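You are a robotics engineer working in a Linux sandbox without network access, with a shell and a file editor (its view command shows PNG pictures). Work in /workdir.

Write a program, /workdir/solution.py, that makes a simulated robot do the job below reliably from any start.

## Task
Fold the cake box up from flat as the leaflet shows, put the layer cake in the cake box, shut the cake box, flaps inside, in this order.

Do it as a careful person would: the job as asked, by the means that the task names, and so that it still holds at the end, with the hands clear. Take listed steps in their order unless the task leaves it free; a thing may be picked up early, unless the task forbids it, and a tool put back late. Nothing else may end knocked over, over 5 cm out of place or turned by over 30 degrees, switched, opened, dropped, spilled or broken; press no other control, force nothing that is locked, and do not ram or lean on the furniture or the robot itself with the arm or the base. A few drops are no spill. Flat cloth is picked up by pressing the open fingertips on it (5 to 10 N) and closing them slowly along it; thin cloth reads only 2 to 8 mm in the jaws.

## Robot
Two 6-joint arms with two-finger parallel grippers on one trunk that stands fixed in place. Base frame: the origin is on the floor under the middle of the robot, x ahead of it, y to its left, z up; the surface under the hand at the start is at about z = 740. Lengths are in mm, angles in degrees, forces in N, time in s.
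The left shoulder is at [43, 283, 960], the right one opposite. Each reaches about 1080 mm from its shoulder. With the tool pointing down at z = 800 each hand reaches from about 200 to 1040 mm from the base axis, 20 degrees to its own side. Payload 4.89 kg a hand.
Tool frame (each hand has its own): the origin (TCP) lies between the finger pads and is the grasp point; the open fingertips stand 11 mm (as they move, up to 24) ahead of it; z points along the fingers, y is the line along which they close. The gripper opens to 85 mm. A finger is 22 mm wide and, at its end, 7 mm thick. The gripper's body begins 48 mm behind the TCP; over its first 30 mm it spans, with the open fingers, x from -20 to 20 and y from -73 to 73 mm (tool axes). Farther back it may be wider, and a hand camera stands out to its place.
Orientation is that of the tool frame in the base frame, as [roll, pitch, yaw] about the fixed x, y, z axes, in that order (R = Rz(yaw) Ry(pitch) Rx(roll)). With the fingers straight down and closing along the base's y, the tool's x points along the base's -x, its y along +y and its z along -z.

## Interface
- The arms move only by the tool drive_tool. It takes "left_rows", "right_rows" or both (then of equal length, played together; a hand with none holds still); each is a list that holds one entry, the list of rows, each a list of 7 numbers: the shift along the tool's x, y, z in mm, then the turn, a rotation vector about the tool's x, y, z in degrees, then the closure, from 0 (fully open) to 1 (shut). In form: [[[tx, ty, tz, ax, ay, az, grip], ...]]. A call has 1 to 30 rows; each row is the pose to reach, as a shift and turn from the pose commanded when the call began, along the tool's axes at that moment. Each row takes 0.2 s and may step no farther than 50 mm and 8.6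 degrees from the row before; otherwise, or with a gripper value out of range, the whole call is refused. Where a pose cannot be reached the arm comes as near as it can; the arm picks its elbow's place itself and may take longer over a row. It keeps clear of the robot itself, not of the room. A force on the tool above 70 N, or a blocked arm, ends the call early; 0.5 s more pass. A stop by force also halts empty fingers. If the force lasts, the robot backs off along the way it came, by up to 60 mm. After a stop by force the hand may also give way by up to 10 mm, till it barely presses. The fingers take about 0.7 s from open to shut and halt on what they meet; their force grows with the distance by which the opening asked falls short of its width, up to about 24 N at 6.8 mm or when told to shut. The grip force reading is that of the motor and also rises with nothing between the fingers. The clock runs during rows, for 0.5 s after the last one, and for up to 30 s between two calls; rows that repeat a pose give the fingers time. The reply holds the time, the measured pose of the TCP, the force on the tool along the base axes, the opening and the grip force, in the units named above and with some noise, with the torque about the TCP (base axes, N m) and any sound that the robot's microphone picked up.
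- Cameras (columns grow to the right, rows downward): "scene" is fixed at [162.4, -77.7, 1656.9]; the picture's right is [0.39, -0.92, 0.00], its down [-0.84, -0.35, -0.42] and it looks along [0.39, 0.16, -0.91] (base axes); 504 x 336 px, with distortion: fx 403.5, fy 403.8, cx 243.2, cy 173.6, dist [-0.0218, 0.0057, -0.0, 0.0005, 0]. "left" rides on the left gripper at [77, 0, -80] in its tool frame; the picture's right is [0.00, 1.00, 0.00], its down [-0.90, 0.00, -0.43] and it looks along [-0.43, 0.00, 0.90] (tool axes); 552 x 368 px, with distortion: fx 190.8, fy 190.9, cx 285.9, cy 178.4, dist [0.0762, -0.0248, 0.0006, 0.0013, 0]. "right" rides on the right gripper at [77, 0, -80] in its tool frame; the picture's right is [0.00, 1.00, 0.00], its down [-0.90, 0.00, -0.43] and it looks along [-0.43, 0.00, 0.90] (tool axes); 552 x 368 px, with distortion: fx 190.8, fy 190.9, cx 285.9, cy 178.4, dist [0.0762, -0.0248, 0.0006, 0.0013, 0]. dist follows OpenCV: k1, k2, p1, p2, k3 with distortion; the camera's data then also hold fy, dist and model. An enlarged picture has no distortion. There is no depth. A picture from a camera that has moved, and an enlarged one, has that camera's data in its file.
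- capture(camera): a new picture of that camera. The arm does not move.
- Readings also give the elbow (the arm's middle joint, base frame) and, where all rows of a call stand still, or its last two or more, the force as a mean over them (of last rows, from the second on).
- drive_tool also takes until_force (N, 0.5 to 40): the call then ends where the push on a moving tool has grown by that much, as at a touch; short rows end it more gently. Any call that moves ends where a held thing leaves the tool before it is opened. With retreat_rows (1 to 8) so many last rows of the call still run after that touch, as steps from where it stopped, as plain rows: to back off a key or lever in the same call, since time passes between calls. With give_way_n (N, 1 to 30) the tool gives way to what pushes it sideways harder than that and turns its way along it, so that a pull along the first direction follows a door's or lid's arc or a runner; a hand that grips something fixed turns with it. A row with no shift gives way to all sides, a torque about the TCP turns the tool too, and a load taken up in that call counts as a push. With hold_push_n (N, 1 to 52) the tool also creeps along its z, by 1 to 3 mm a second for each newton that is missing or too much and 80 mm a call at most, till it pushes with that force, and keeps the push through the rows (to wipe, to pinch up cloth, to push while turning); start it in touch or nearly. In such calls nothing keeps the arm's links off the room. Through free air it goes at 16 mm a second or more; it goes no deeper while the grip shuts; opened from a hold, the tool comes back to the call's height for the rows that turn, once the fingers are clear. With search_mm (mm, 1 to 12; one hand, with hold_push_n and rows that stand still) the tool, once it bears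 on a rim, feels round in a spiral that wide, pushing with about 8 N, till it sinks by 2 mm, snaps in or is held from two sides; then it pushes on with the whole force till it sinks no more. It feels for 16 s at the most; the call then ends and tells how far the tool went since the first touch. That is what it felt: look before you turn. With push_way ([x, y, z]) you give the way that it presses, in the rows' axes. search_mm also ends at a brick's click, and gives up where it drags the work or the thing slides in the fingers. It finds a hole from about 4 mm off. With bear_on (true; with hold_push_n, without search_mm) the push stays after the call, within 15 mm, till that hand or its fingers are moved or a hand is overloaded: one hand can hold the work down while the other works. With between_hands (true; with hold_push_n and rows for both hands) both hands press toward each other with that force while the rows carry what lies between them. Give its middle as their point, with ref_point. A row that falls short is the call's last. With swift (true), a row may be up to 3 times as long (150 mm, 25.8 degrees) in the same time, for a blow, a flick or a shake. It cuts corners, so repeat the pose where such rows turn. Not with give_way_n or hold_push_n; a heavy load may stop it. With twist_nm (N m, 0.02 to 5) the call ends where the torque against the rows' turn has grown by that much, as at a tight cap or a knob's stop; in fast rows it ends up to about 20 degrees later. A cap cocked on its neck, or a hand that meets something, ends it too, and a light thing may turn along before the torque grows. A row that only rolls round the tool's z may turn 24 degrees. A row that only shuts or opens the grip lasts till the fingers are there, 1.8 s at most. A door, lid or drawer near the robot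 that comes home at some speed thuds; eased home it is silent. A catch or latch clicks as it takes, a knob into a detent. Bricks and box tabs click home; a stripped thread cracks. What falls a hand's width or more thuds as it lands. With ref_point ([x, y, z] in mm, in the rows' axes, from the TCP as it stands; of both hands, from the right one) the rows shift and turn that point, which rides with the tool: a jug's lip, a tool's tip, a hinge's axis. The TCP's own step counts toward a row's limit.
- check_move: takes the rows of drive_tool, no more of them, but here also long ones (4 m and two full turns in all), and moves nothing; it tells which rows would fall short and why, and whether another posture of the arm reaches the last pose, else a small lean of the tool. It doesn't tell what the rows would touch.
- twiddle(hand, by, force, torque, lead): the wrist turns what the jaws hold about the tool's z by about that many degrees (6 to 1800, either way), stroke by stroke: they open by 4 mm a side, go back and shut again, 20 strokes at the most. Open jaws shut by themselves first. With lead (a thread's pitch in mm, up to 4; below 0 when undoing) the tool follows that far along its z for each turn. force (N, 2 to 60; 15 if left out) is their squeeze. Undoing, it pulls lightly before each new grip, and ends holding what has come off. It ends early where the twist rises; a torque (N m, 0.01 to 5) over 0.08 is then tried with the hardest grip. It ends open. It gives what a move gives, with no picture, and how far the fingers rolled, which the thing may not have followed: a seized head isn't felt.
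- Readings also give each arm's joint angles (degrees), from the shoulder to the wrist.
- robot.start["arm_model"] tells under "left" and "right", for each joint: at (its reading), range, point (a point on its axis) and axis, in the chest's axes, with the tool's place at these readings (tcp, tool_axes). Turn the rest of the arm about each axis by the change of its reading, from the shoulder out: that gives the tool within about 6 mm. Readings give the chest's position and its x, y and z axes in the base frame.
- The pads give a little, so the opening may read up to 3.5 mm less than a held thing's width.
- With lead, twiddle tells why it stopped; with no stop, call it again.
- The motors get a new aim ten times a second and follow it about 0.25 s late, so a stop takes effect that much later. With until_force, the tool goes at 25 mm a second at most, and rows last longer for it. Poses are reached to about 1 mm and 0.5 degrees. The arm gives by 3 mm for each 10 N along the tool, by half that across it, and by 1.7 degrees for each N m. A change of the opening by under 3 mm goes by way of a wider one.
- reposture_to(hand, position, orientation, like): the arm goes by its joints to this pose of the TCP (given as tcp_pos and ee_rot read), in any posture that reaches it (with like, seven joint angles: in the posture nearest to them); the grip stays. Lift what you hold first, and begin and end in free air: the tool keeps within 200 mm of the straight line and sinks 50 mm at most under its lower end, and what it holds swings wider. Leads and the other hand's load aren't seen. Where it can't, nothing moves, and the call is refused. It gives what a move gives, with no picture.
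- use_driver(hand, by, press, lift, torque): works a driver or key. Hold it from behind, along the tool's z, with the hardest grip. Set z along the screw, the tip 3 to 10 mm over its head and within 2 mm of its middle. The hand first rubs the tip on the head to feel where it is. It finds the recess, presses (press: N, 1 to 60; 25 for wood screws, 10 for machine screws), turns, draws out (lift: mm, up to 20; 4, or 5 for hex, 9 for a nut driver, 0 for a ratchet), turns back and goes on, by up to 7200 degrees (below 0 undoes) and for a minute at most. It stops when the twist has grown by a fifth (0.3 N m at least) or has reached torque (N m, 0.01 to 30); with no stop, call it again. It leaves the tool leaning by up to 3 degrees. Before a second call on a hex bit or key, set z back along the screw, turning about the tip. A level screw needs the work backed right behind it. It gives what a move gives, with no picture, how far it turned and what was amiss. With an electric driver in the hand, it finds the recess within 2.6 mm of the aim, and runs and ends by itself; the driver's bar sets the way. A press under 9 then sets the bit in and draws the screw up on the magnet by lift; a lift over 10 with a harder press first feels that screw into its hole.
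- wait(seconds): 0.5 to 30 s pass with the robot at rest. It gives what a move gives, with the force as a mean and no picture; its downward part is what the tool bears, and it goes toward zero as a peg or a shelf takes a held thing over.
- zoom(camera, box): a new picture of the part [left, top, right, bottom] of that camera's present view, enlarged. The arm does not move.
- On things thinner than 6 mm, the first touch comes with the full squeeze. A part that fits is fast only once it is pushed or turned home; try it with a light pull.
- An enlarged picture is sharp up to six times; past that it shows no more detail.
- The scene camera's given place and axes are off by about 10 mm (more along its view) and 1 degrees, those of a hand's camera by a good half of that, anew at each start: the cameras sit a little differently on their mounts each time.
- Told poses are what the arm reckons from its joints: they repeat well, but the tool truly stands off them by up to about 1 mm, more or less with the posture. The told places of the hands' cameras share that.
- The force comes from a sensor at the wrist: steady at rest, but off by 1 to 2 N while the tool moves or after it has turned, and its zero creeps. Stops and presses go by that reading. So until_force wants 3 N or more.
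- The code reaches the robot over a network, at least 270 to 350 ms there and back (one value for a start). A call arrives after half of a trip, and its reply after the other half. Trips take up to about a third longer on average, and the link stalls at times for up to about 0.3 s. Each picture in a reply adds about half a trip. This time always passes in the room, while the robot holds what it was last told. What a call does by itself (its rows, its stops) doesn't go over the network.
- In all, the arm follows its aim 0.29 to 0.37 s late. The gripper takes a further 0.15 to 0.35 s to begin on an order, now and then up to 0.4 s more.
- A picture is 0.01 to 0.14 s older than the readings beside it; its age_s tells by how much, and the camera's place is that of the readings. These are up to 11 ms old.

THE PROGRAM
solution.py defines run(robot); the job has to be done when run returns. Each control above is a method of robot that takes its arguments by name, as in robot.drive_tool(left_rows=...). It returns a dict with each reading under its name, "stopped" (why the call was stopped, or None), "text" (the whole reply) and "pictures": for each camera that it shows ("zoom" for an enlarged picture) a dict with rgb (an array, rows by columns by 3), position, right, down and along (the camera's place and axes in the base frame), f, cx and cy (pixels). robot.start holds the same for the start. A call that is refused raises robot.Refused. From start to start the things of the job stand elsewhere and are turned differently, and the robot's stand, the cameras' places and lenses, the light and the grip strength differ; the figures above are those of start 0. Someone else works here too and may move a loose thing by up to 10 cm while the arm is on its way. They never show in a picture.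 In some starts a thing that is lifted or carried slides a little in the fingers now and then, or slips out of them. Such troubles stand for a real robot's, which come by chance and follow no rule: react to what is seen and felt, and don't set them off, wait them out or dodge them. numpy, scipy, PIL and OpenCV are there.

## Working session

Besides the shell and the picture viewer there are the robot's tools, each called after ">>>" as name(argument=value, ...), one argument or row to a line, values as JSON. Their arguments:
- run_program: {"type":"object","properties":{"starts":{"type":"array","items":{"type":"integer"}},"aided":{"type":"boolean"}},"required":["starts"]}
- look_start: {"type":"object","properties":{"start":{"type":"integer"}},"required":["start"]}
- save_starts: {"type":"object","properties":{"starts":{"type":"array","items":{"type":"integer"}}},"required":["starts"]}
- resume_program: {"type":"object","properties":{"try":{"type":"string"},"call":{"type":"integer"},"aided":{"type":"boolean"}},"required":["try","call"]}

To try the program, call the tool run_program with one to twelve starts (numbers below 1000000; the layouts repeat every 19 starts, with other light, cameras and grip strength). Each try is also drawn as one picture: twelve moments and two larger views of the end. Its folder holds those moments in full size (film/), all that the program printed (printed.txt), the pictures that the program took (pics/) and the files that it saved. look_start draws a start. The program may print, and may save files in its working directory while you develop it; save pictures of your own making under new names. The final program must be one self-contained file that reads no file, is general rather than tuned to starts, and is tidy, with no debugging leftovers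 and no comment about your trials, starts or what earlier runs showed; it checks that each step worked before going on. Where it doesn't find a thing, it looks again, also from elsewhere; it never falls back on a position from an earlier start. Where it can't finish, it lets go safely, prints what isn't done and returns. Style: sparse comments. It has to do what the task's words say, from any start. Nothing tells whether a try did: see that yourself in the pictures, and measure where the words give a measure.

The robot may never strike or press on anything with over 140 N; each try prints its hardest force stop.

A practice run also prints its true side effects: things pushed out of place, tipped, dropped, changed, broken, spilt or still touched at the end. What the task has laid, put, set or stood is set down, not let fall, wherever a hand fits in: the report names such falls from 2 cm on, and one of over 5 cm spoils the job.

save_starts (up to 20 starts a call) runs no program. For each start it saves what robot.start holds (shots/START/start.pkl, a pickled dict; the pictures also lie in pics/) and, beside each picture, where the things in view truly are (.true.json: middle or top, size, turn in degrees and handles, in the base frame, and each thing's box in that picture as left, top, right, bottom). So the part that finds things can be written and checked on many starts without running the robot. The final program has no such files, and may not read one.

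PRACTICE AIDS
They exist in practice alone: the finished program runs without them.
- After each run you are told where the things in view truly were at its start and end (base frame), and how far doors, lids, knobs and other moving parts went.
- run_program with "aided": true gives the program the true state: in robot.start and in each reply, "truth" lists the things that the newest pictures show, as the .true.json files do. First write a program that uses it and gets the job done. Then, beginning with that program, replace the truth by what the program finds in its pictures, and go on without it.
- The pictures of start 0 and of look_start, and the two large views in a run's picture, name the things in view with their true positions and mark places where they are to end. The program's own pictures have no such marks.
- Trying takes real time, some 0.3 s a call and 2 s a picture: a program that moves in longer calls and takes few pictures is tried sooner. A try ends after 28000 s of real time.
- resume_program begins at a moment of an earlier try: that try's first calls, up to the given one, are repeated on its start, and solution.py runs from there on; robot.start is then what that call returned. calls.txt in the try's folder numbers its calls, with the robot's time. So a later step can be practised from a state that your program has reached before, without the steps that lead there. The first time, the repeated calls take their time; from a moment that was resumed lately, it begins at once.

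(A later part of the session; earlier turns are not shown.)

```bash
cd /workdir; cat src/g_job.py
```

```text
# ---- The job ----

SIDES, EARS, WINGS = ([(name, k) for k in (1, -1)] for name in ('side', 'ear', 'wing'))
LOOKOUT = 210
HIGH = 315
CARRY = 36
CAKE_Y = 4


def raised(T, height):
    return shifted(T, [0, 0, height])


class Eyes:
    """Knows where the box and the cake are, and how the creases stand."""

    def __init__(self, robot):
        self.robot, self.arms = robot, Arms(robot)
        self.seats = {camera: np.zeros(6) for camera in (*HANDS, 'scene')}
        self.place, self.angles, self.locked = None, {}, False
        self.cake, self.room, self.views = None, None, []

    @property
    def B(self):
        return on_table(*self.place)

    def angle(self, name):
        return self.angles.get(name, 0)

    def see(self, camera):
        return View(self.robot.capture(camera=camera)['pictures'][camera], camera, self.seats[camera])

    def look_from(self, spots, height):
        """spots: for each hand a point of the table and a heading."""
        with suppress(OutOfReach):
            self.arms.go({hand: self.arms.route(hand, overhead(hand, xy, height, heading), self.arms.opening[hand], height)
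                          for hand, (xy, heading) in spots.items()})
        self.arms.settle(*spots)
        return [self.see(hand) for hand in spots]

    def sweep(self):
        """Pictures of the whole table, pair after pair."""
        for x, y in ((480, 0), (760, 0), (480, 200), (480, -200)):
            yield self.look_from({hand: ((x, y + 170 * SIDE[hand]), 180) for hand in HANDS}, HIGH) + [self.see('scene')]

    def find_card(self, views):
        yaws = range(0, 360, 8) if not self.locked else self.place[2] + np.arange(-48, 49, 8)
        for views in chain([views], self.sweep()):
            score, place = max((search_card(view, self.angles, (600, 100), 500, yaws) for view in views), key=first)
            if score > .34:
                return place
        raise Failed('the box is nowhere to be seen')

    def survey(self):
        """Finds the flat blank, calibrates the hands' cameras on it and maps the table."""
        views = [View(picture, camera, self.seats[camera]) for camera, picture in self.robot.start['pictures'].items()]
        for _ in range(4):
            self.place = self.find_card(views)
            middle, views = apply(self.B, MIDDLE)[:2], []
            for left, right in (((130, 180), (-330, 205)), ((-20, 80), (-300, 250)), ((230, 140), (-30, 280))):
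                views += self.look_from({'left': (middle + (-10, left[0]), left[1]), 'right': (middle + (-10, right[0]), right[1])}, HIGH)
            place = search_card(views[2], {}, self.place, 120, self.place[2] + np.arange(-24, 25, 4))[1]
            fit = Fit(views, place, {}, calibrate=True)
            if fit.share > .75:
                self.place = fit.place
                self.seats.update(fit.seats)
                view = self.find_cake(views)
                self.room = Room(views, self.place, search_board(view, self.cake)[1])
                return
            views = views[-2:]
        raise Failed('the flat blank cannot be made out')

    def find_cake(self, views):
        for views in chain([views], self.sweep()):
            score, place, view = max(((*search_cake(view, (600, 0), 500, BOARD[2]), view) for view in views), key=first)
            if score > .55:
                self.cake = fit_cake(view, place, BOARD[2] + CAKE[2])[0]
                return view
        raise Failed('the cake is nowhere to be seen')

    def loose(self):
        return [name for name in self.angles if not (self.locked and name in LOCKED) and name != 'ridge']

    def fit(self, views, place, changed):
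        rough = Fit(views, place, self.angles, self.loose(), reaches=(12, 7, 4))
        angles = rough_angles(views, rough.place, rough.angles, changed)
        return Fit(views, rough.place, angles, {*self.loose(), *changed} & PANELS.keys(), reaches=(7, 4, 3, 2.5))

    def look(self, changed=()):
        """Both hands rise over the ends of the box and look at it."""
        for attempt in range(4):
            facing = self.place[2] if abs(wrap(self.place[2] - 90)) < 80 else 90
            middle, apart = apply(self.B, MIDDLE)[:2], (90 + 25 * attempt) * np.array([cosd(facing), sind(facing)])
            views = self.look_from({HAND[k]: (middle + k * apart, facing + outward(k)) for k in (1, -1)}, LOOKOUT if attempt < 2 else HIGH)
            fit = self.fit(views, self.place, changed)
            if fit.share < .75:
                places = [search_card(view, self.angles, self.place, 150, self.place[2] + np.arange(-40, 41, 8))[1] for view in views]
                fit = max([fit] + [self.fit(views, place, [*changed, *self.loose()]) for place in places], key=lambda fit: fit.share)
            if fit.share > .55:
                moved = np.linalg.norm(fit.place[:2] - self.place[:2])
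                self.place, self.angles, self.views = fit.place, fit.angles, views
                if moved < 40:
                    return
            elif attempt:
                self.place = self.find_card(views)
        raise Failed('the box cannot be made out')

    def glance(self, *hands):
        """A last look from close by, before a touch."""
        fit = Fit([self.see(hand) for hand in hands], self.place, self.angles, self.loose(), leeway=6, reaches=(10, 6, 3, 2.5))
        if fit.share < .45 or np.linalg.norm(fit.place[:2] - self.place[:2]) > 12:
            raise Failed('the box is no longer where it was')
        self.place = fit.place


class Job(Eyes):
    def placed(self, way):
        return [(self.B @ item[0], item[1]) if isinstance(item, tuple) else self.B @ item for item in way]

    def go(self, hand, way, **options):
        return self.arms.go({hand: self.placed(way)}, **options)

    def routes(self, targets):
        return {hand: self.arms.route(hand, self.B @ T, width, LOOKOUT) for hand, (T, width) in targets.items()}

    def push(self, hand):
        """The force on a hand, in the box frame."""
        return self.arms.force(hand) @ self.B[:3, :3]

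    def take_up(self, hand, start, hold, width=0, force=15, hover=65):
        """One hand holds the card down, and the other goes to the start of its stroke."""
        self.arms.go(self.routes({hand: (raised(start, hover), width), OTHER[hand]: hold(hover)}))
        self.glance(*HANDS)
        self.go(OTHER[hand], [hold(5)])
        self.arms.settle(OTHER[hand])
        self.arms.bear(OTHER[hand], force)
        self.glance(hand)
        self.go(hand, [start])
        self.arms.settle(hand)

    def catch(self, hand, finger, reach):
        """Slides the fingertip along the table till it bears on the card's edge. Returns the edge's and the aim's distance, and the height."""
        out, z = (finger(1, 0) - finger(0, 0))[:3, 3], -.7
        for _ in range(5):
            self.go(hand, [finger(reach + 5, z)] * 3)
            if self.push(hand)[2] > 1.2:
                break
            z -= 1
        z += .3 * (self.push(hand)[2] - 1.5)
        d = reach - 2.2
        for _ in range(7):
            self.go(hand, [finger(d, z)] * 3, step=4)
            push = self.push(hand) @ out
            if push > 6:
                return (np.linalg.inv(self.B) @ self.arms.place(hand) - finger(0, 0))[:3, 3] @ out, d, z
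            d -= 1.2 if push > 3.5 else 2.2
        raise Failed("the finger did not catch the card's edge")

    def stroke(self, hand, finger, reach, top, back, now=0):
        """Lifts a panel by its edge, leads it round its crease to top, and eases it back."""
        _, d, z = self.catch(hand, finger, reach) if now < 12 else (0, reach - 3, 1)

        def arc(a):
            if a > 90:
                return finger((reach - 7) * cosd(a) + .8 * sind(a), (reach - 7) * sind(a) - .8 * cosd(a) + z + 1.2)
            late = np.interp(a, [45, 90], [0, 1])
            radius = d + (reach - d) * late
            return finger(radius * cosd(a) + .8 * sind(a) * late, radius * sind(a) - 7 * late + z + .4)
        self.go(hand, [arc(a) for a in (3, 7, 13, 22, 33, *np.linspace(45, top, int((top - 46) / 15) + 2), top, top)])
        self.go(hand, [arc(a) for a in np.linspace(top, back, 5)[1:]])

    # The walls

    def fold_side(self, k, hand, y=0, swing=0):
        finger = end_finger(k, 91, y)
        self.take_up(hand, finger(47, 8), holder(-k, 55, y, 56, swing))
        self.stroke(hand, finger, 42, 160, 60, self.angle(('side', k)))
        self.angles.update({('side', k): 83, ('ear', k): -27})

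    def first_side(self):
        """A side that stands is the handle by which the box is then moved."""
        goal, lack = self.best_place(WALL_STAGE)
        for _, k, hand, y, swing in self.room.first_folds(self.place, goal)[:40]:
            finger, hold = end_finger(k, 91, y), holder(-k, 55, y, 56, swing)
            ways = self.routes({hand: (finger(50, 0), 0), OTHER[hand]: hold(0)})
            ways[hand] += self.placed([finger(0, 35), finger(-35, 12)])
            if self.arms.can(ways):
                return self.fold_side(k, hand, y, swing)
        raise Failed('neither side of the blank is within reach')

    def best_place(self, stage):
        if stage is WALL_STAGE:
            goal, lack = self.room.work_place(self.place, [WALL_STAGE, LID_STAGE])
            if lack <= 0:
                return goal, lack
        return self.room.work_place(self.place, [stage])

    def slide(self, goal):
        """Leads the box over the table by a side that stands."""
        ends = [k for k in (1, -1) if self.angle(('side', k)) > 60]
        for _, k, hand, flip, path in self.room.slides(self.place, goal, self.angles, ends):
            grip, other = wall_grip(k, flip), OTHER[hand]
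            ways = self.routes({hand: (raised(grip, 60), 40)})
            ways[other] = self.arms.route(other, overhead(other, (400, 560 * SIDE[other]), HIGH, 180 - 45 * SIDE[other]), self.arms.opening[other], HIGH)
            way = list(path @ grip)
            if way and self.arms.can({**ways, hand: ways[hand] + way[::-2][::-1]}):
                break
        else:
            raise Failed('the box cannot be led to where both hands reach it')
        self.arms.go(ways)
        self.glance(hand)
        self.go(hand, [grip])
        self.go(hand, [(grip, 0)])
        self.arms.go({hand: way}, step=22, twist=7)
        self.place = planar(path[-1])
        self.go(hand, [(grip, 30)])

    def fold_ear(self, k):
        hand = HAND[k]
        self.take_up(hand, ear_finger(k, -55), holder(-k, 50, 55, 50))
        self.go(hand, [ear_finger(k, a) for a in (-40, -25, -10, 5, 20, 34, 48, 62, 76, 90, 104, 118, 132, 145, 145, 145)], step=15)
        self.go(hand, [ear_finger(k, a) for a in (124, 102, 81, 60)])
        self.angles.update({('side', k): 77, ('ear', k): 75})

    def hook_inner(self):
        finger = front_finger(-96.5)
        self.take_up('left', finger(46.5, 8), holder(-1, 50, 55, 50))
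        self.stroke('left', finger, 41, 158, 60, self.angle('inner'))
        self.angles.update(ridge=6, inner=76)

    def raise_front(self):
        finger = front_finger(-49.5)
        self.take_up('left', finger(62, 8), holder(-1, 50, 55, 50))
        self.stroke('left', finger, 47.5, 75, 75, self.angle('front'))
        self.go('left', [finger(60, 50)])
        self.angles.update({'front': 36, **dict.fromkeys(SIDES, 73)})

    def lock_front(self):
        """Rolls the inner wall over the ears, pinches the double wall lightly and presses its tabs into their slots."""
        start, width = straddle(28, 75, 20, 22)
        self.take_up('left', start, holder(-1, 50, 55, 50), width)
        self.go('left', [straddle(front, inner, 20, slack) for front, inner, slack in (
            (38, 82, 20), (48, 88, 17), (56, 96, 14), (62, 105, 10), (64, 108, 5), (66, 108, 0))], step=6, smooth=True)
        self.go('left', [straddle(front, inner, 20) for front, inner in ((72, 108), (78, 108), (84, 109), (89, 112))], step=5, smooth=True)
        self.go('left', [straddle(90, inner, lean) for inner, lean in (
            (120, 18), (130, 15), (140, 11), (150, 7), (160, 3), (170, 0), (180, 0))], step=2, smooth=True)
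        pinch = straddle(90, 180, 0)[0]
        self.go('left', [(pinch, 0)] * 3)
        pinch = shifted(pinch, [0, .5, 0])
        self.go('left', [(pinch, 9)])
        self.go('left', [(pinch, 6)])
        self.arms.go({'right': [raised(self.arms.aim['right'], 70), *self.placed([ridge_finger(70), ridge_finger(56)])]})
        self.arms.settle('right')
        for z in (43, 37, 31, 26, 22, 18):
            self.go('right', [ridge_finger(z)] * 2)
            if self.push('right')[2] > 50:
                break
        self.go('right', [ridge_finger(50), ridge_finger(90)])
        self.go('left', [(pinch, 30)])
        self.angles.update(LOCKED)

    # The lid's flaps

    def crease_wing(self, k):
        finger = end_finger(k, 87.5, 150)
        self.take_up(HAND[k], finger(40, 8), holder(-k, 35, 113, 30))
        self.stroke(HAND[k], finger, 34.8, 88, 45, self.angle(('wing', k)))
        self.angles['wing', k] = 44

    def crease_flap(self):
        finger = rear_finger(183.6, -35)
        self.take_up('right', finger(40, 8), holder(1, 35, 113, 30))
        self.stroke('right', finger, 34, 122, 50, self.angle('flap'))
        self.angles['flap'] = 64

    # The cake

    def sight_cake(self):
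        """Brings the right hand close over the cake, wherever it lies by now. Returns the pose that grips it."""
        watch = apply(self.B, MIDDLE + (200, 0, 0))
        self.look_from({'left': (watch, self.place[2])}, LOOKOUT)
        for height in (LOOKOUT, 105, 105, 105, 105, 105):
            before, heading = self.cake, 240 + wrap(2 * (self.cake[2] - 240)) / 2
            self.arms.opening['right'] = 64 if self.in_box(self.cake, 40) else 85
            view, = self.look_from({'right': (self.cake, heading)}, height)
            bottom = BOARD[2] if self.room.grid.read(self.room.from_low, self.cake) < 0 else 1
            score, place = search_cake(view, self.cake, 130, bottom)
            if score < .5:
                self.find_cake(self.look_from({'right': (self.cake, heading)}, HIGH))
                continue
            self.cake, share = fit_cake(view, place, bottom + CAKE[2])
            if height < LOOKOUT and share > .5 and np.linalg.norm((self.cake - before)[:2]) < 10:
                heading += wrap(2 * (self.cake[2] - heading)) / 2
                return on_table(*self.cake[:2], heading) @ cake_grip(0, 0, bottom, 0)
        raise Failed('the cake cannot be made out')

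    def in_box(self, cake, leeway):
        x, y, _ = apply(np.linalg.inv(self.B), [*cake[:2], TABLE])
        return max(abs(x), abs(y - CAKE_Y), abs(wrap(2 * (cake[2] - self.place[2]))) / 2) < leeway

    def cake_is_in(self):
        score, place = max((search_cake(view, self.place, 40, 1) for view in self.views), key=first)
        if score > .5:
            self.cake = place
        return score > .5 and self.in_box(self.cake, 7)

    def put_cake(self):
        """Carries the cake low, over the lid that lies flat, and in through the open back of the box."""
        grip = self.sight_cake()
        self.arms.go({'right': [grip]}, step=25)
        self.arms.go({'right': [(grip, CAKE[1] - 3)]})
        if not CAKE[1] - 5 < self.arms.width('right') < CAKE[1] + 5:
            raise Failed('the fingers missed the cake')
        self.glance('left')
        x, y, _ = apply(np.linalg.inv(self.B), grip[:3, 3])
        out = np.sign(x) * max(abs(x), 200)
        way = [cake_grip(x, y, CARRY, bearing(grip[:, 0]) - self.place[2])]
        if y < 70:
            way += [shifted(way[0], [out - x, 0, 0]), cake_grip(out, 100, CARRY)]
        way = [] if self.in_box(self.cake, 40) else way + [cake_grip(0, 100, CARRY), cake_grip(0, 90, 16)]
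        for part in (way, [cake_grip(0, CAKE_Y, 16), cake_grip(0, CAKE_Y, 6), *[cake_grip(0, CAKE_Y, 1)] * 2]):
            if part and not self.go('right', part, step=25, twist=6, carrying=True):
                self.cake = planar(self.arms.place('right'))
                raise Failed('the cake slipped out of the fingers')
            if part is way:
                self.glance('left')
        self.go('right', [(cake_grip(0, CAKE_Y, 1), 60)])
        self.cake = planar(self.arms.place('right'))

    # The lid

    def crease_lid(self):
        """Stands the back wall up and bends the lid over it, so that both creases give from then on."""
        finger = rear_finger(49.6, -30)
        self.take_up('right', finger(162, 8), ridge_holder(55, -50, (0, -27), 5), force=22)
        self.go('right', [finger(142.4, 8)], step=10)
        edge, d, z = self.catch('right', finger, 134.8) if self.angle('back') < 8 else (134.3, 128, 1)
        off = min(0, edge - 134.3)

        def arc(a):
            radius = np.interp(a, [10, 45], [d - off, 133.8])
            return finger(off + radius * cosd(a) + np.interp(a, [45, 90], [0, .8]), radius * sind(a) + .4 + z - np.interp(a, [60, 90], [0, 7]))

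        def over(lid):
            y, height = lid_point(92, lid, 83, -.8)
            return finger(y + off - 49.6, height)
        self.go('right', [arc(a) for a in (1, 2.5, 5, 9, 14, 20, 27, 34, 42, 50, 58, 66, 78, 90)])
        self.go('right', [over(lid) for lid in (8, 18, 28, 38, 48, 54, 59, 59, 59)], step=12)
        self.go('right', [over(44), over(28), over(0), arc(70), finger(110, 110)])
        self.angles.update({'back': 41, 'lid': 34, **dict.fromkeys(WINGS, 38)})

    def guide(self, way, step):
        self.arms.go({HAND[k]: self.placed([lid_guide(k, *stop) for stop in way]) for k in (1, -1)}, step=step)

    def tuck_lid(self):
        """Lowers the lid with its wings pressed in. The back wall leans back meanwhile, so that the flap drops in behind the front wall."""
        y, z = lid_point(self.angle('back'), self.angle('lid'), 92, 0)
        starts = {HAND[k]: lid_guide(k, 56, 44, 66, 69, .6, -75) for k in (1, -1)}
        self.arms.go(self.routes({hand: (shifted(T, [0, max(y - 110, 0), min(z - 126, 0)]), width) for hand, (T, width) in starts.items()}))
        self.arms.settle(*HANDS)
        self.guide([(56, 44, 64, 69, .6)] * 2, 15)
        self.guide([(56, 44, 64, 60, .8), (56, 44, 64, 52, .95), *[(56, 44, 64, 44)] * 2], 8)
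        self.guide([(57, 58, 64, 44), (58, 72, 64, 44), (60, 86, 64, 44), (60, 92, 62, 44)], 8)
        self.guide([(60, 92, 62, 57)] * 2, 4)
        self.guide([(60, 96, 50, 58), (60, 101, 38, 58), (58, 108, 32, 58), (58, 116, 32, 58), (58, 116, 32, 58)], 6)
        self.guide([(58, 116, 32, 58, 1, -15)], 4)
        self.angles.update({'back': 58, 'lid': 114, 'flap': 70, **dict.fromkeys(WINGS, 90)})

    def push_home(self, hold, force):
        """Pushes the back wall upright while the other hand holds the front of the box down."""
        finger = rear_finger(49.6, -10)
        self.take_up('right', finger(42 * cosd(self.angle('back')) + 12, 30), hold, force=force, hover=45)
        self.go('right', [finger(3, 32)] * 2, step=4)
        for d in np.arange(1.5, -5, -1.5):
            if self.push('right')[1] > 5.5:
                break
            self.go('right', [finger(d, 32)] * 2)
        self.go('right', [finger(6, 32), finger(20, 32)], step=5)
        self.angles.update(back=87, lid=91, flap=90)

    def lid_slope(self):
        return 180 - self.angle('back') - self.angle('lid')

    def shut_box(self):
        lid = ['back', 'lid']
        self.achieve('creasing the lid', lambda: self.angle('back') > 22 and self.angle('lid') > 16, self.crease_lid, lid)
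        self.achieve('tucking the flaps in', lambda: self.lid_slope() < 20, self.tuck_lid, lid)
        self.achieve('standing the back wall up', lambda: self.angle('back') > 76, lambda: self.push_home(ridge_holder(40, -50, (0, -27), 5), 22), lid)
        self.push_home(ridge_holder(30, -42, (15, 0), 0), 18)
        self.look(lid)

    # The order of the work

    def achieve(self, what, done, action, creases=(), stage=None):
        """Acts and looks till the step is seen to be done."""
        self.doing = what
        for _ in range(4):
            if done():
                return
            try:
                if stage and self.room.lack(self.B, stage)[0] > max(self.lack, 0) + 4:
                    self.settle_at(stage)
                action()
            except Failed as trouble:
                print(f'{what}: {trouble}')
                self.let_go()
            self.look(creases)
        if not done():
            raise Failed('it did not work in four attempts')

    def settle_at(self, stage):
        goal, self.lack = self.best_place(stage)
        for _ in range(4):
            self.slide(goal)
            self.look()
            if np.abs(self.place - goal)[:2].max() < 6 and abs(wrap(self.place - goal)[2]) < 3:
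                return
        raise Failed('the box did not get to where both hands reach it')

    def let_go(self):
        for hand in HANDS:
            self.arms.resync(hand)
        with suppress(Failed):
            self.arms.go({hand: [(self.arms.aim[hand], max(self.arms.opening[hand], 14))] for hand in HANDS})

    def fold_box(self):
        above = lambda name, angle: lambda: self.angle(name) > angle
        self.lack = 0
        self.achieve('folding up a side', lambda: max(map(self.angle, SIDES)) > 60, self.first_side, SIDES)
        for k in (1, -1):
            self.achieve('folding up the sides', above(('side', k), 60), lambda: self.fold_side(k, HAND[k]), [('side', k)], WALL_STAGE)
        for k in (1, -1):
            self.achieve('folding the ears in', above(('ear', k), 55), lambda: self.fold_ear(k), [('ear', k)], WALL_STAGE)
        self.achieve('creasing the inner wall', above('inner', 50), self.hook_inner, ['inner'], WALL_STAGE)
        self.achieve('raising the front wall', above('front', 22), self.raise_front, ['front'], WALL_STAGE)
        self.achieve('locking the front wall', above('front', 80), self.lock_front, ['front'], WALL_STAGE)
        self.locked = True
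        self.angles.update(LOCKED)
        for k in (1, -1):
            self.achieve("creasing the lid's wings", above(('wing', k), 25), lambda: self.crease_wing(k), [('wing', k)], LID_STAGE)
        self.achieve("creasing the lid's flap", above('flap', 40), self.crease_flap, ['flap'], LID_STAGE)


def run(robot):
    job = Job(robot)
    job.doing = 'finding the things'
    try:
        job.survey()
        job.fold_box()
        job.achieve('putting the cake in', job.cake_is_in, job.put_cake, stage=LID_STAGE)
        job.shut_box()
    except (Failed, robot.Refused) as trouble:
        print(f'Not done: {job.doing} and what comes after it ({trouble}).')
```

```bash
cd /workdir; cat src/a_math.py src/b_card.py src/d_arms.py src/e_poses.py
```

```text
"""Fold a cake box up from its flat blank, put the layer cake in it and shut it."""
import re
from contextlib import suppress
from itertools import chain, product

import cv2
import numpy as np
from scipy.optimize import least_squares
from scipy.spatial.transform import Rotation

HANDS = ('left', 'right')
TABLE = 740.0
CAKE = (140, 52, 30)
BOARD = (200, 130, 12)
UP = np.array([0, 0, 1.0])


class Failed(Exception):
    pass


class OutOfReach(Failed):
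    pass


def first(items):
    return items[0]


def sind(a):
    return np.sin(np.radians(a))


def cosd(a):
    return np.cos(np.radians(a))


def wrap(a):
    return (a + 180) % 360 - 180


def bearing(v):
    return np.degrees(np.arctan2(v[..., 1], v[..., 0]))


def turn(axis, degrees):
    return Rotation.from_rotvec(np.asarray(axis, float) * degrees, degrees=True).as_matrix()


def pose(R, p):
    T = np.eye(4)
    T[:3, :3], T[:3, 3] = R, p
    return T


def on_table(x, y, yaw):
    T = np.zeros(np.shape(yaw) + (4, 4))
    T[..., 0, 0] = T[..., 1, 1] = cosd(yaw)
    T[..., 0, 1], T[..., 1, 0] = -sind(yaw), sind(yaw)
    T[..., 0, 3], T[..., 1, 3], T[..., 2, 3] = x, y, TABLE
    T[..., 2, 2] = T[..., 3, 3] = 1
    return T


def planar(T):
    return np.array([T[0, 3], T[1, 3], bearing(T[:, 0])])


def apply(T, P):
    P = np.asarray(P, float)
    return P @ np.swapaxes(T[..., :3, :3], -1, -2) + (T[..., None, :3, 3] if T.ndim > 2 else T[:3, 3])


def shifted(T, d):
    return pose(T[:3, :3], T[:3, 3] + d)


def axes(z, x):
    z = np.asarray(z, float) / np.linalg.norm(z)
    x = np.asarray(x, float) - z * np.dot(x, z)
    x /= np.linalg.norm(x)
    return np.column_stack([x, np.cross(z, x), z])


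def rotvec(A, B):
    return Rotation.from_matrix(A[:3, :3].T @ B[:3, :3]).as_rotvec(degrees=True)


def blend(A, B, t):
    return pose(A[:3, :3] @ turn(rotvec(A, B), t), A[:3, 3] + t * (B[:3, 3] - A[:3, 3]))


# ---- The card. Box frame: x along the long side, y toward the lid, z up from the table. ----

def mirrored(half):
    return half + [(-x, y) for x, y in half[::-1]]


def card_panels():
    """name: (parent, point on the crease, axis of the crease, outline as it lies flat)"""
    across = lambda parent, y, half: (parent, (0, y), (np.sign(y), 0, 0), mirrored(half))
    panels = {
        'base': (None, None, None, mirrored([(91, -49.5), (91, 49.6)])),
        'front': across('base', -49.5, [(91.5, -49.5), (91.5, -91.7)]),
        'ridge': across('front', -91.7, [(88.5, -91.7), (88.2, -96.5)]),
        'inner': across('ridge', -96.5, [(88.2, -96.5), (85.5, -137.5), (66.3, -137.5), (66, -139.4), (33, -139.4), (32.7, -137.5)]),
        'back': across('base', 49.6, [(91.3, 49.6), (91.3, 91.6)]),
        'lid': across('back', 91.6, [(87.5, 91.6), (87.5, 183.6)]),
        'flap': across('lid', 183.6, [(82.3, 183.6), (70.5, 217.6)]),
    }
    side = [(91, -47.4), (133, -47.4), (133, 47.1), (91, 47.1)]
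    ear = [(93, -47.4), (93, -103), (121.5, -103), (131.7, -83), (131.7, -47.4)]
    wing = [(87.5, 96.2), (93, 97.3), (100, 101), (107, 108), (112, 115.5), (117, 124.5), (122.3, 135.5), (122.3, 164.5), (87.5, 178.7)]
    for k in (1, -1):
        flip = lambda outline: [(k * x, y) for x, y in outline]
        panels['side', k] = ('base', (91 * k, 0), (0, -k, 0), flip(side))
        panels['ear', k] = (('side', k), (0, -47.4), (-1, 0, 0), flip(ear))
        panels['wing', k] = ('lid', (87.5 * k, 0), (0, -k, 0), flip(wing))
    return panels


def edge_points(outline, spacing):
    """Points along an outline, with the direction of the edge at each."""
    outline = np.array(outline, float)
    points, ways = [], []
    for a, b in zip(outline, np.roll(outline, -1, 0)):
        length = np.linalg.norm(b - a)
        n = int(length / spacing)
        points += [a + (b - a) * (i + .5) / n for i in range(n)]
        ways += [(b - a) / length] * n
    return np.pad(points, ((0, 0), (0, 1))), np.pad(ways, ((0, 0), (0, 1)))


PANELS = card_panels()
CORNERS = {name: np.pad(np.array(p[3], float), ((0, 0), (0, 1))) for name, p in PANELS.items()}
EDGES = {name: edge_points(p[3], 4) for name, p in PANELS.items()}


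def folded(B, angles):
    """The pose of each panel, for a box at B with its creases at these angles."""
    poses = {}
    for name, (parent, point, axis, _) in PANELS.items():
        if parent is None:
            poses[name] = shifted(B, [0, 0, .8])
        elif angles.get(name):
            R, p = turn(axis, angles[name]), np.array([*point, 0])
            poses[name] = poses[parent] @ pose(R, p - R @ p)
        else:
            poses[name] = poses[parent]
    return poses


def card_shape(B, angles):
    return [apply(T, CORNERS[name]) for name, T in folded(B, angles).items()]


def lid_point(back, lid, along, below):
    """(y, z) of a point so far along the lid from its crease and so far under it."""
    slope = 180 - back - lid
    return (49.6 + 42 * cosd(back) - along * cosd(slope) - below * sind(slope),
            .8 + 42 * sind(back) + along * sind(slope) - below * cosd(slope))


# ---- The arms ----

SHOULDER = {'left': np.array([60, 420.0]), 'right': np.array([60, -420.0])}
SIDE = {'left': 1, 'right': -1}
HAND = {1: 'left', -1: 'right'}
OTHER = {'left': 'right', 'right': 'left'}
TIP = 23.8


def tips(width):
    """How far the fingertips stand ahead of the TCP at this opening."""
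    return TIP + 57.15 * (np.sqrt(1 - (width / 114.3 - .106) ** 2) - .994)


def arm_posture(hand, T):
    """The wrist's distance from the shoulder's axis, the stretch of the arm and the roll of its last joint."""
    wrist = T[..., :3, 3] - 242 * T[..., :3, 2]
    way = wrist[..., :2] - SHOULDER[hand]
    radius = np.maximum(np.linalg.norm(way, axis=-1), 135)
    plane = bearing(way) + SIDE[hand] * np.degrees(np.arcsin(134 / radius))
    stretch = np.hypot(np.sqrt(radius ** 2 - 134 ** 2) - 100, wrist[..., 2] - 960)
    return radius, stretch, wrap(bearing(T[..., 0]) - plane - 180)


def strain(hand, T):
    """By about how many mm a tool pose is out of easy reach; below zero it has room to spare."""
    radius, stretch, roll = arm_posture(hand, T)
    other = np.linalg.norm(T[..., :2, 3] - SHOULDER[OTHER[hand]], axis=-1)
    shelf = np.where(T[..., 2, 3] < TABLE + 90, 190 + 58 * np.abs(T[..., 0, 1]) - T[..., 0, 3], -99)
    return np.maximum.reduce([stretch - 800, 300 - radius, 280 - other, 2 * (np.abs(roll) - 162), shelf])


def overhead(hand, xy, height, heading):
    """The tool pointing down over xy, or as near to that as is easily reached."""
    way = np.asarray(xy[:2]) - SHOULDER[hand]
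    radius = np.linalg.norm(way)
    x, y = SHOULDER[hand] + way * np.clip(radius, 340, 880 - .38 * height) / radius
    return pose(axes(-UP, [cosd(heading), sind(heading), 0]), [max(x, 270), y, TABLE + height])


class Arms:
    """Keeps track of the commanded poses and turns lists of poses into rows."""

    def __init__(self, robot):
        self.robot, self.state = robot, robot.start
        self.aim = {hand: self.place(hand) for hand in HANDS}
        self.trust = {hand: 2 for hand in HANDS}
        self.zero = {hand: np.array(self.state[hand + '_force']) for hand in HANDS}
        self.opening = {hand: min(self.width(hand), 85) for hand in HANDS}

    def place(self, hand):
        return pose(Rotation.from_euler('xyz', self.state[hand + '_ee_rot'], degrees=True).as_matrix(), self.state[hand + '_tcp_pos'])

    def width(self, hand):
        return self.state[hand + '_grip_width']

    def force(self, hand):
        return np.array(self.state[hand + '_force']) - self.zero[hand]

    def settle(self, *hands):
        """The hands stand in free air: zero their force and check the commanded pose against the measured one."""
        for hand in hands:
            self.zero[hand] = np.array(self.state[hand + '_force'])
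            if np.linalg.norm(self.place(hand)[:3, 3] - self.aim[hand][:3, 3]) > 2:
                self.trust[hand] = 0
            self.aim[hand] = blend(self.aim[hand], self.place(hand), 1 / (1 + self.trust[hand]))
            self.trust[hand] = min(self.trust[hand] + 1, 6)

    def resync(self, hand):
        T = self.place(hand)
        give = T[:3, :3] @ (T[:3, :3].T @ self.force(hand) * [.15, .15, .3])
        self.aim[hand], self.trust[hand] = shifted(T, -give), 0

    def rows(self, paths):
        def row(hand, T, width):
            shift = (np.linalg.inv(self.aim[hand]) @ T)[:3, 3]
            return [float(v) for v in (*shift, *rotvec(self.aim[hand], T), np.clip(1 - width / 85, 0, 1))]
        return {hand + '_rows': [[row(hand, *step) for step in path]] for hand, path in paths.items()}

    def paths(self, ways, step, twist, smooth=False):
        """ways: for each hand a list of poses or (pose, opening). The lists run in step."""
        stops = {}
        for hand, way in ways.items():
            stops[hand] = [(self.aim[hand], self.opening[hand])]
            for item in way + way[-1:] * (max(map(len, ways.values())) - len(way)):
                stops[hand].append(item if isinstance(item, tuple) else (item, stops[hand][-1][1]))
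        paths = {hand: [] for hand in ways}
        for legs in zip(*[zip(way, way[1:]) for way in stops.values()]):
            sizes = [max(np.linalg.norm((B - A)[:3, 3]) / step, np.linalg.norm(rotvec(A, B)) / twist) for (A, _), (B, _) in legs]
            n = max(1, int(np.ceil(max(sizes) - 1e-6)))
            for hand, ((A, a), (B, b)) in zip(ways, legs):
                paths[hand] += [(blend(A, B, i / n), a + (b - a) * i / n if smooth else b) for i in range(1, n + 1)]
        return paths

    def go(self, ways, step=40, twist=8, smooth=False, carrying=False, **options):
        """Returns False if the move ended early, at the touch asked for or because the load left the hand."""
        paths = self.paths(ways, step, twist, smooth)
        while any(paths.values()):
            self.state = self.robot.drive_tool(**self.rows({hand: path[:30] for hand, path in paths.items()}), **options)
            why, short = self.state['stopped'] or '', 'out of reach' in self.state['text']
            row = re.search(r'row (\d+)', why)
            done = int(row.group(1)) if row else 30
            for hand, path in paths.items():
                self.aim[hand], self.opening[hand] = path[:done][-1]
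                if why or short or 'hold_push_n' in options:
                    self.resync(hand)
            if 'held thing' in why and not carrying:
                paths = self.paths({hand: path[done - 1:] for hand, path in paths.items()}, step, twist)
            elif why and ('held thing' in why or 'until_force' in options):
                return False
            elif why or short:
                raise Failed(why) if why else OutOfReach('a pose was out of reach')
            else:
                paths = {hand: path[30:] for hand, path in paths.items()}
        return True

    def route(self, hand, T, width, height):
        """Up to that height, across and down to T, turning the way that keeps the last joint in its range."""
        A = self.aim[hand]
        A, B = (shifted(P, [0, 0, max(0, TABLE + height - P[2, 3])]) for P in (A, T))
        plain = wrap(bearing(B[:, 0]) - bearing(A[:, 0]))
        roll = arm_posture(hand, B)[2] - arm_posture(hand, A)[2]
        half = turn(UP, (plain + 360 * np.round((roll - plain) / 360)) / 2)
        middle = blend(pose(half @ A[:3, :3], A[:3, 3]), pose(half.T @ B[:3, :3], B[:3, 3]), .5)
        way = middle[:2, 3] - SHOULDER[hand]
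        middle[:2, 3] += way * max(0, 330 / np.linalg.norm(way) - 1)
        return [A, (middle, width), B, T]

    def can(self, ways):
        paths = self.paths(ways, 150, 60)
        if max(map(len, paths.values())) > 30:
            paths = self.paths(ways, 900, 170)
        return 'fall short' not in self.robot.check_move(**self.rows(paths))['text']

    def bear(self, hand, force):
        """Presses straight down, and goes on pressing while the other hand works."""
        down = [float(v) for v in -self.aim[hand][2, :3]]
        self.go({hand: [self.aim[hand]] * 5}, hold_push_n=float(np.clip(force + self.zero[hand][2], 1, 52)), bear_on=True, push_way=down)
        if self.force(hand)[2] < force / 2:
            raise Failed('the holding finger found nothing to press on')


# ---- Tool poses in the box frame. k = 1 or -1 names an end of the box. ----

def tool(point, heading, offset, lean=(0, 0)):
    """The tool's own point offset lies at point, its x runs along heading, and the wrist leans along x and y."""
    R = axes([*-np.tan(np.radians(lean)), -1], [cosd(heading), sind(heading), 0])
    return pose(R, np.asarray(point, float) - R @ offset)


def outward(k):
    return 90 - 90 * k


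def holder(k, x, y, width, swing=0):
    """Two open fingertips on the card, the wrist leaning out of the other hand's way."""
    heading = outward(k) + swing
    lean = 20 * np.array([cosd(heading), sind(heading)])
    return lambda z: (tool((k * x, y, z), heading, (11, 0, tips(width)), lean), width)


def ridge_holder(x, y, lean, offset):
    return lambda z: (tool((x, y, 44 + z), 90, (offset, 0, TIP), lean), 0)


# A shut finger whose narrow face stands d outside of a crease, at height z.
def end_finger(k, crease, y):
    return lambda d, z: tool((k * (crease + d), y, z), outward(k), (-11, 0, TIP))


def front_finger(crease):
    return lambda d, z: tool((15, crease - d, z), 90, (11, 0, TIP))


def rear_finger(crease, x):
    return lambda d, z: tool((x, crease + d, z), 90, (-11, 0, TIP))


def ear_finger(k, a):
    """The shut fingertip rolls on the ear's outer face, corner after corner, so that it does not drag the side along."""
    corner, radius = ((-11, 7), 46) if a < 34 else ((-7, 13), 39) if a < 90 else ((7, 13), 25)
    x, y = [94, -47.4] - radius * np.array([sind(a), cosd(a)]) - corner + .8 * np.array([cosd(a), -sind(a)])
    return tool((k * x, y, np.interp(a, [0, 90], [7, 14])), outward(k), (0, 0, TIP))


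def straddle(front, inner, lean, slack=0):
    """One finger behind the front wall and one on the inner wall, for these angles of the two."""
    way = lambda a: np.array([-cosd(a), sind(a)])
    foot, across = np.array([-49.5, .8]), way(180 - lean)
    top = foot + 42.2 * way(front)
    ridge = top + 4.8 * way(front + np.interp(inner, [85, 160, 180], [8, 25, 55]))
    touch = ridge + 25 * way(front + inner) + (.8 + 7 * max(0, sind(180 - front - inner - lean))) * way(front + inner - 90)
    normal = way(front + 90)
    width = slack + max(((touch - foot) @ normal + .8) / (across @ normal), (touch - ridge) @ across + .8, (touch - top) @ across + .8)
    return tool((20, *touch), 0, (0, -width / 2, tips(width)), (0, -lean)), width


def ridge_finger(z):
    return tool((-52, -48 + max(0, 46 - z) / 4, z), 180, (11, 0, TIP), (-20, 0)), 0


def lid_guide(k, back, lid, along, x, slant=1, below=-.8):
    """An open hand at one end of the lid: the inner finger on the lid, the outer one beside the wing."""
    point = (k * x, *lid_point(back, lid, along, below))
    return tool(point, 90 - 28 * slant * k, (-11, -25 * k, tips(50)), (15 * slant * k, 0)), 50


def cake_grip(x, y, z, heading=180):
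    """The fingertips 5 mm above the bottom of the cake, which lies at z."""
    return tool((x, y, z + 5), heading, (0, 0, tips(CAKE[1])))


def wall_grip(k, flip, z=12):
    return tool((k * 92.5, 0, z), 90 * flip, (0, 0, TIP))
```

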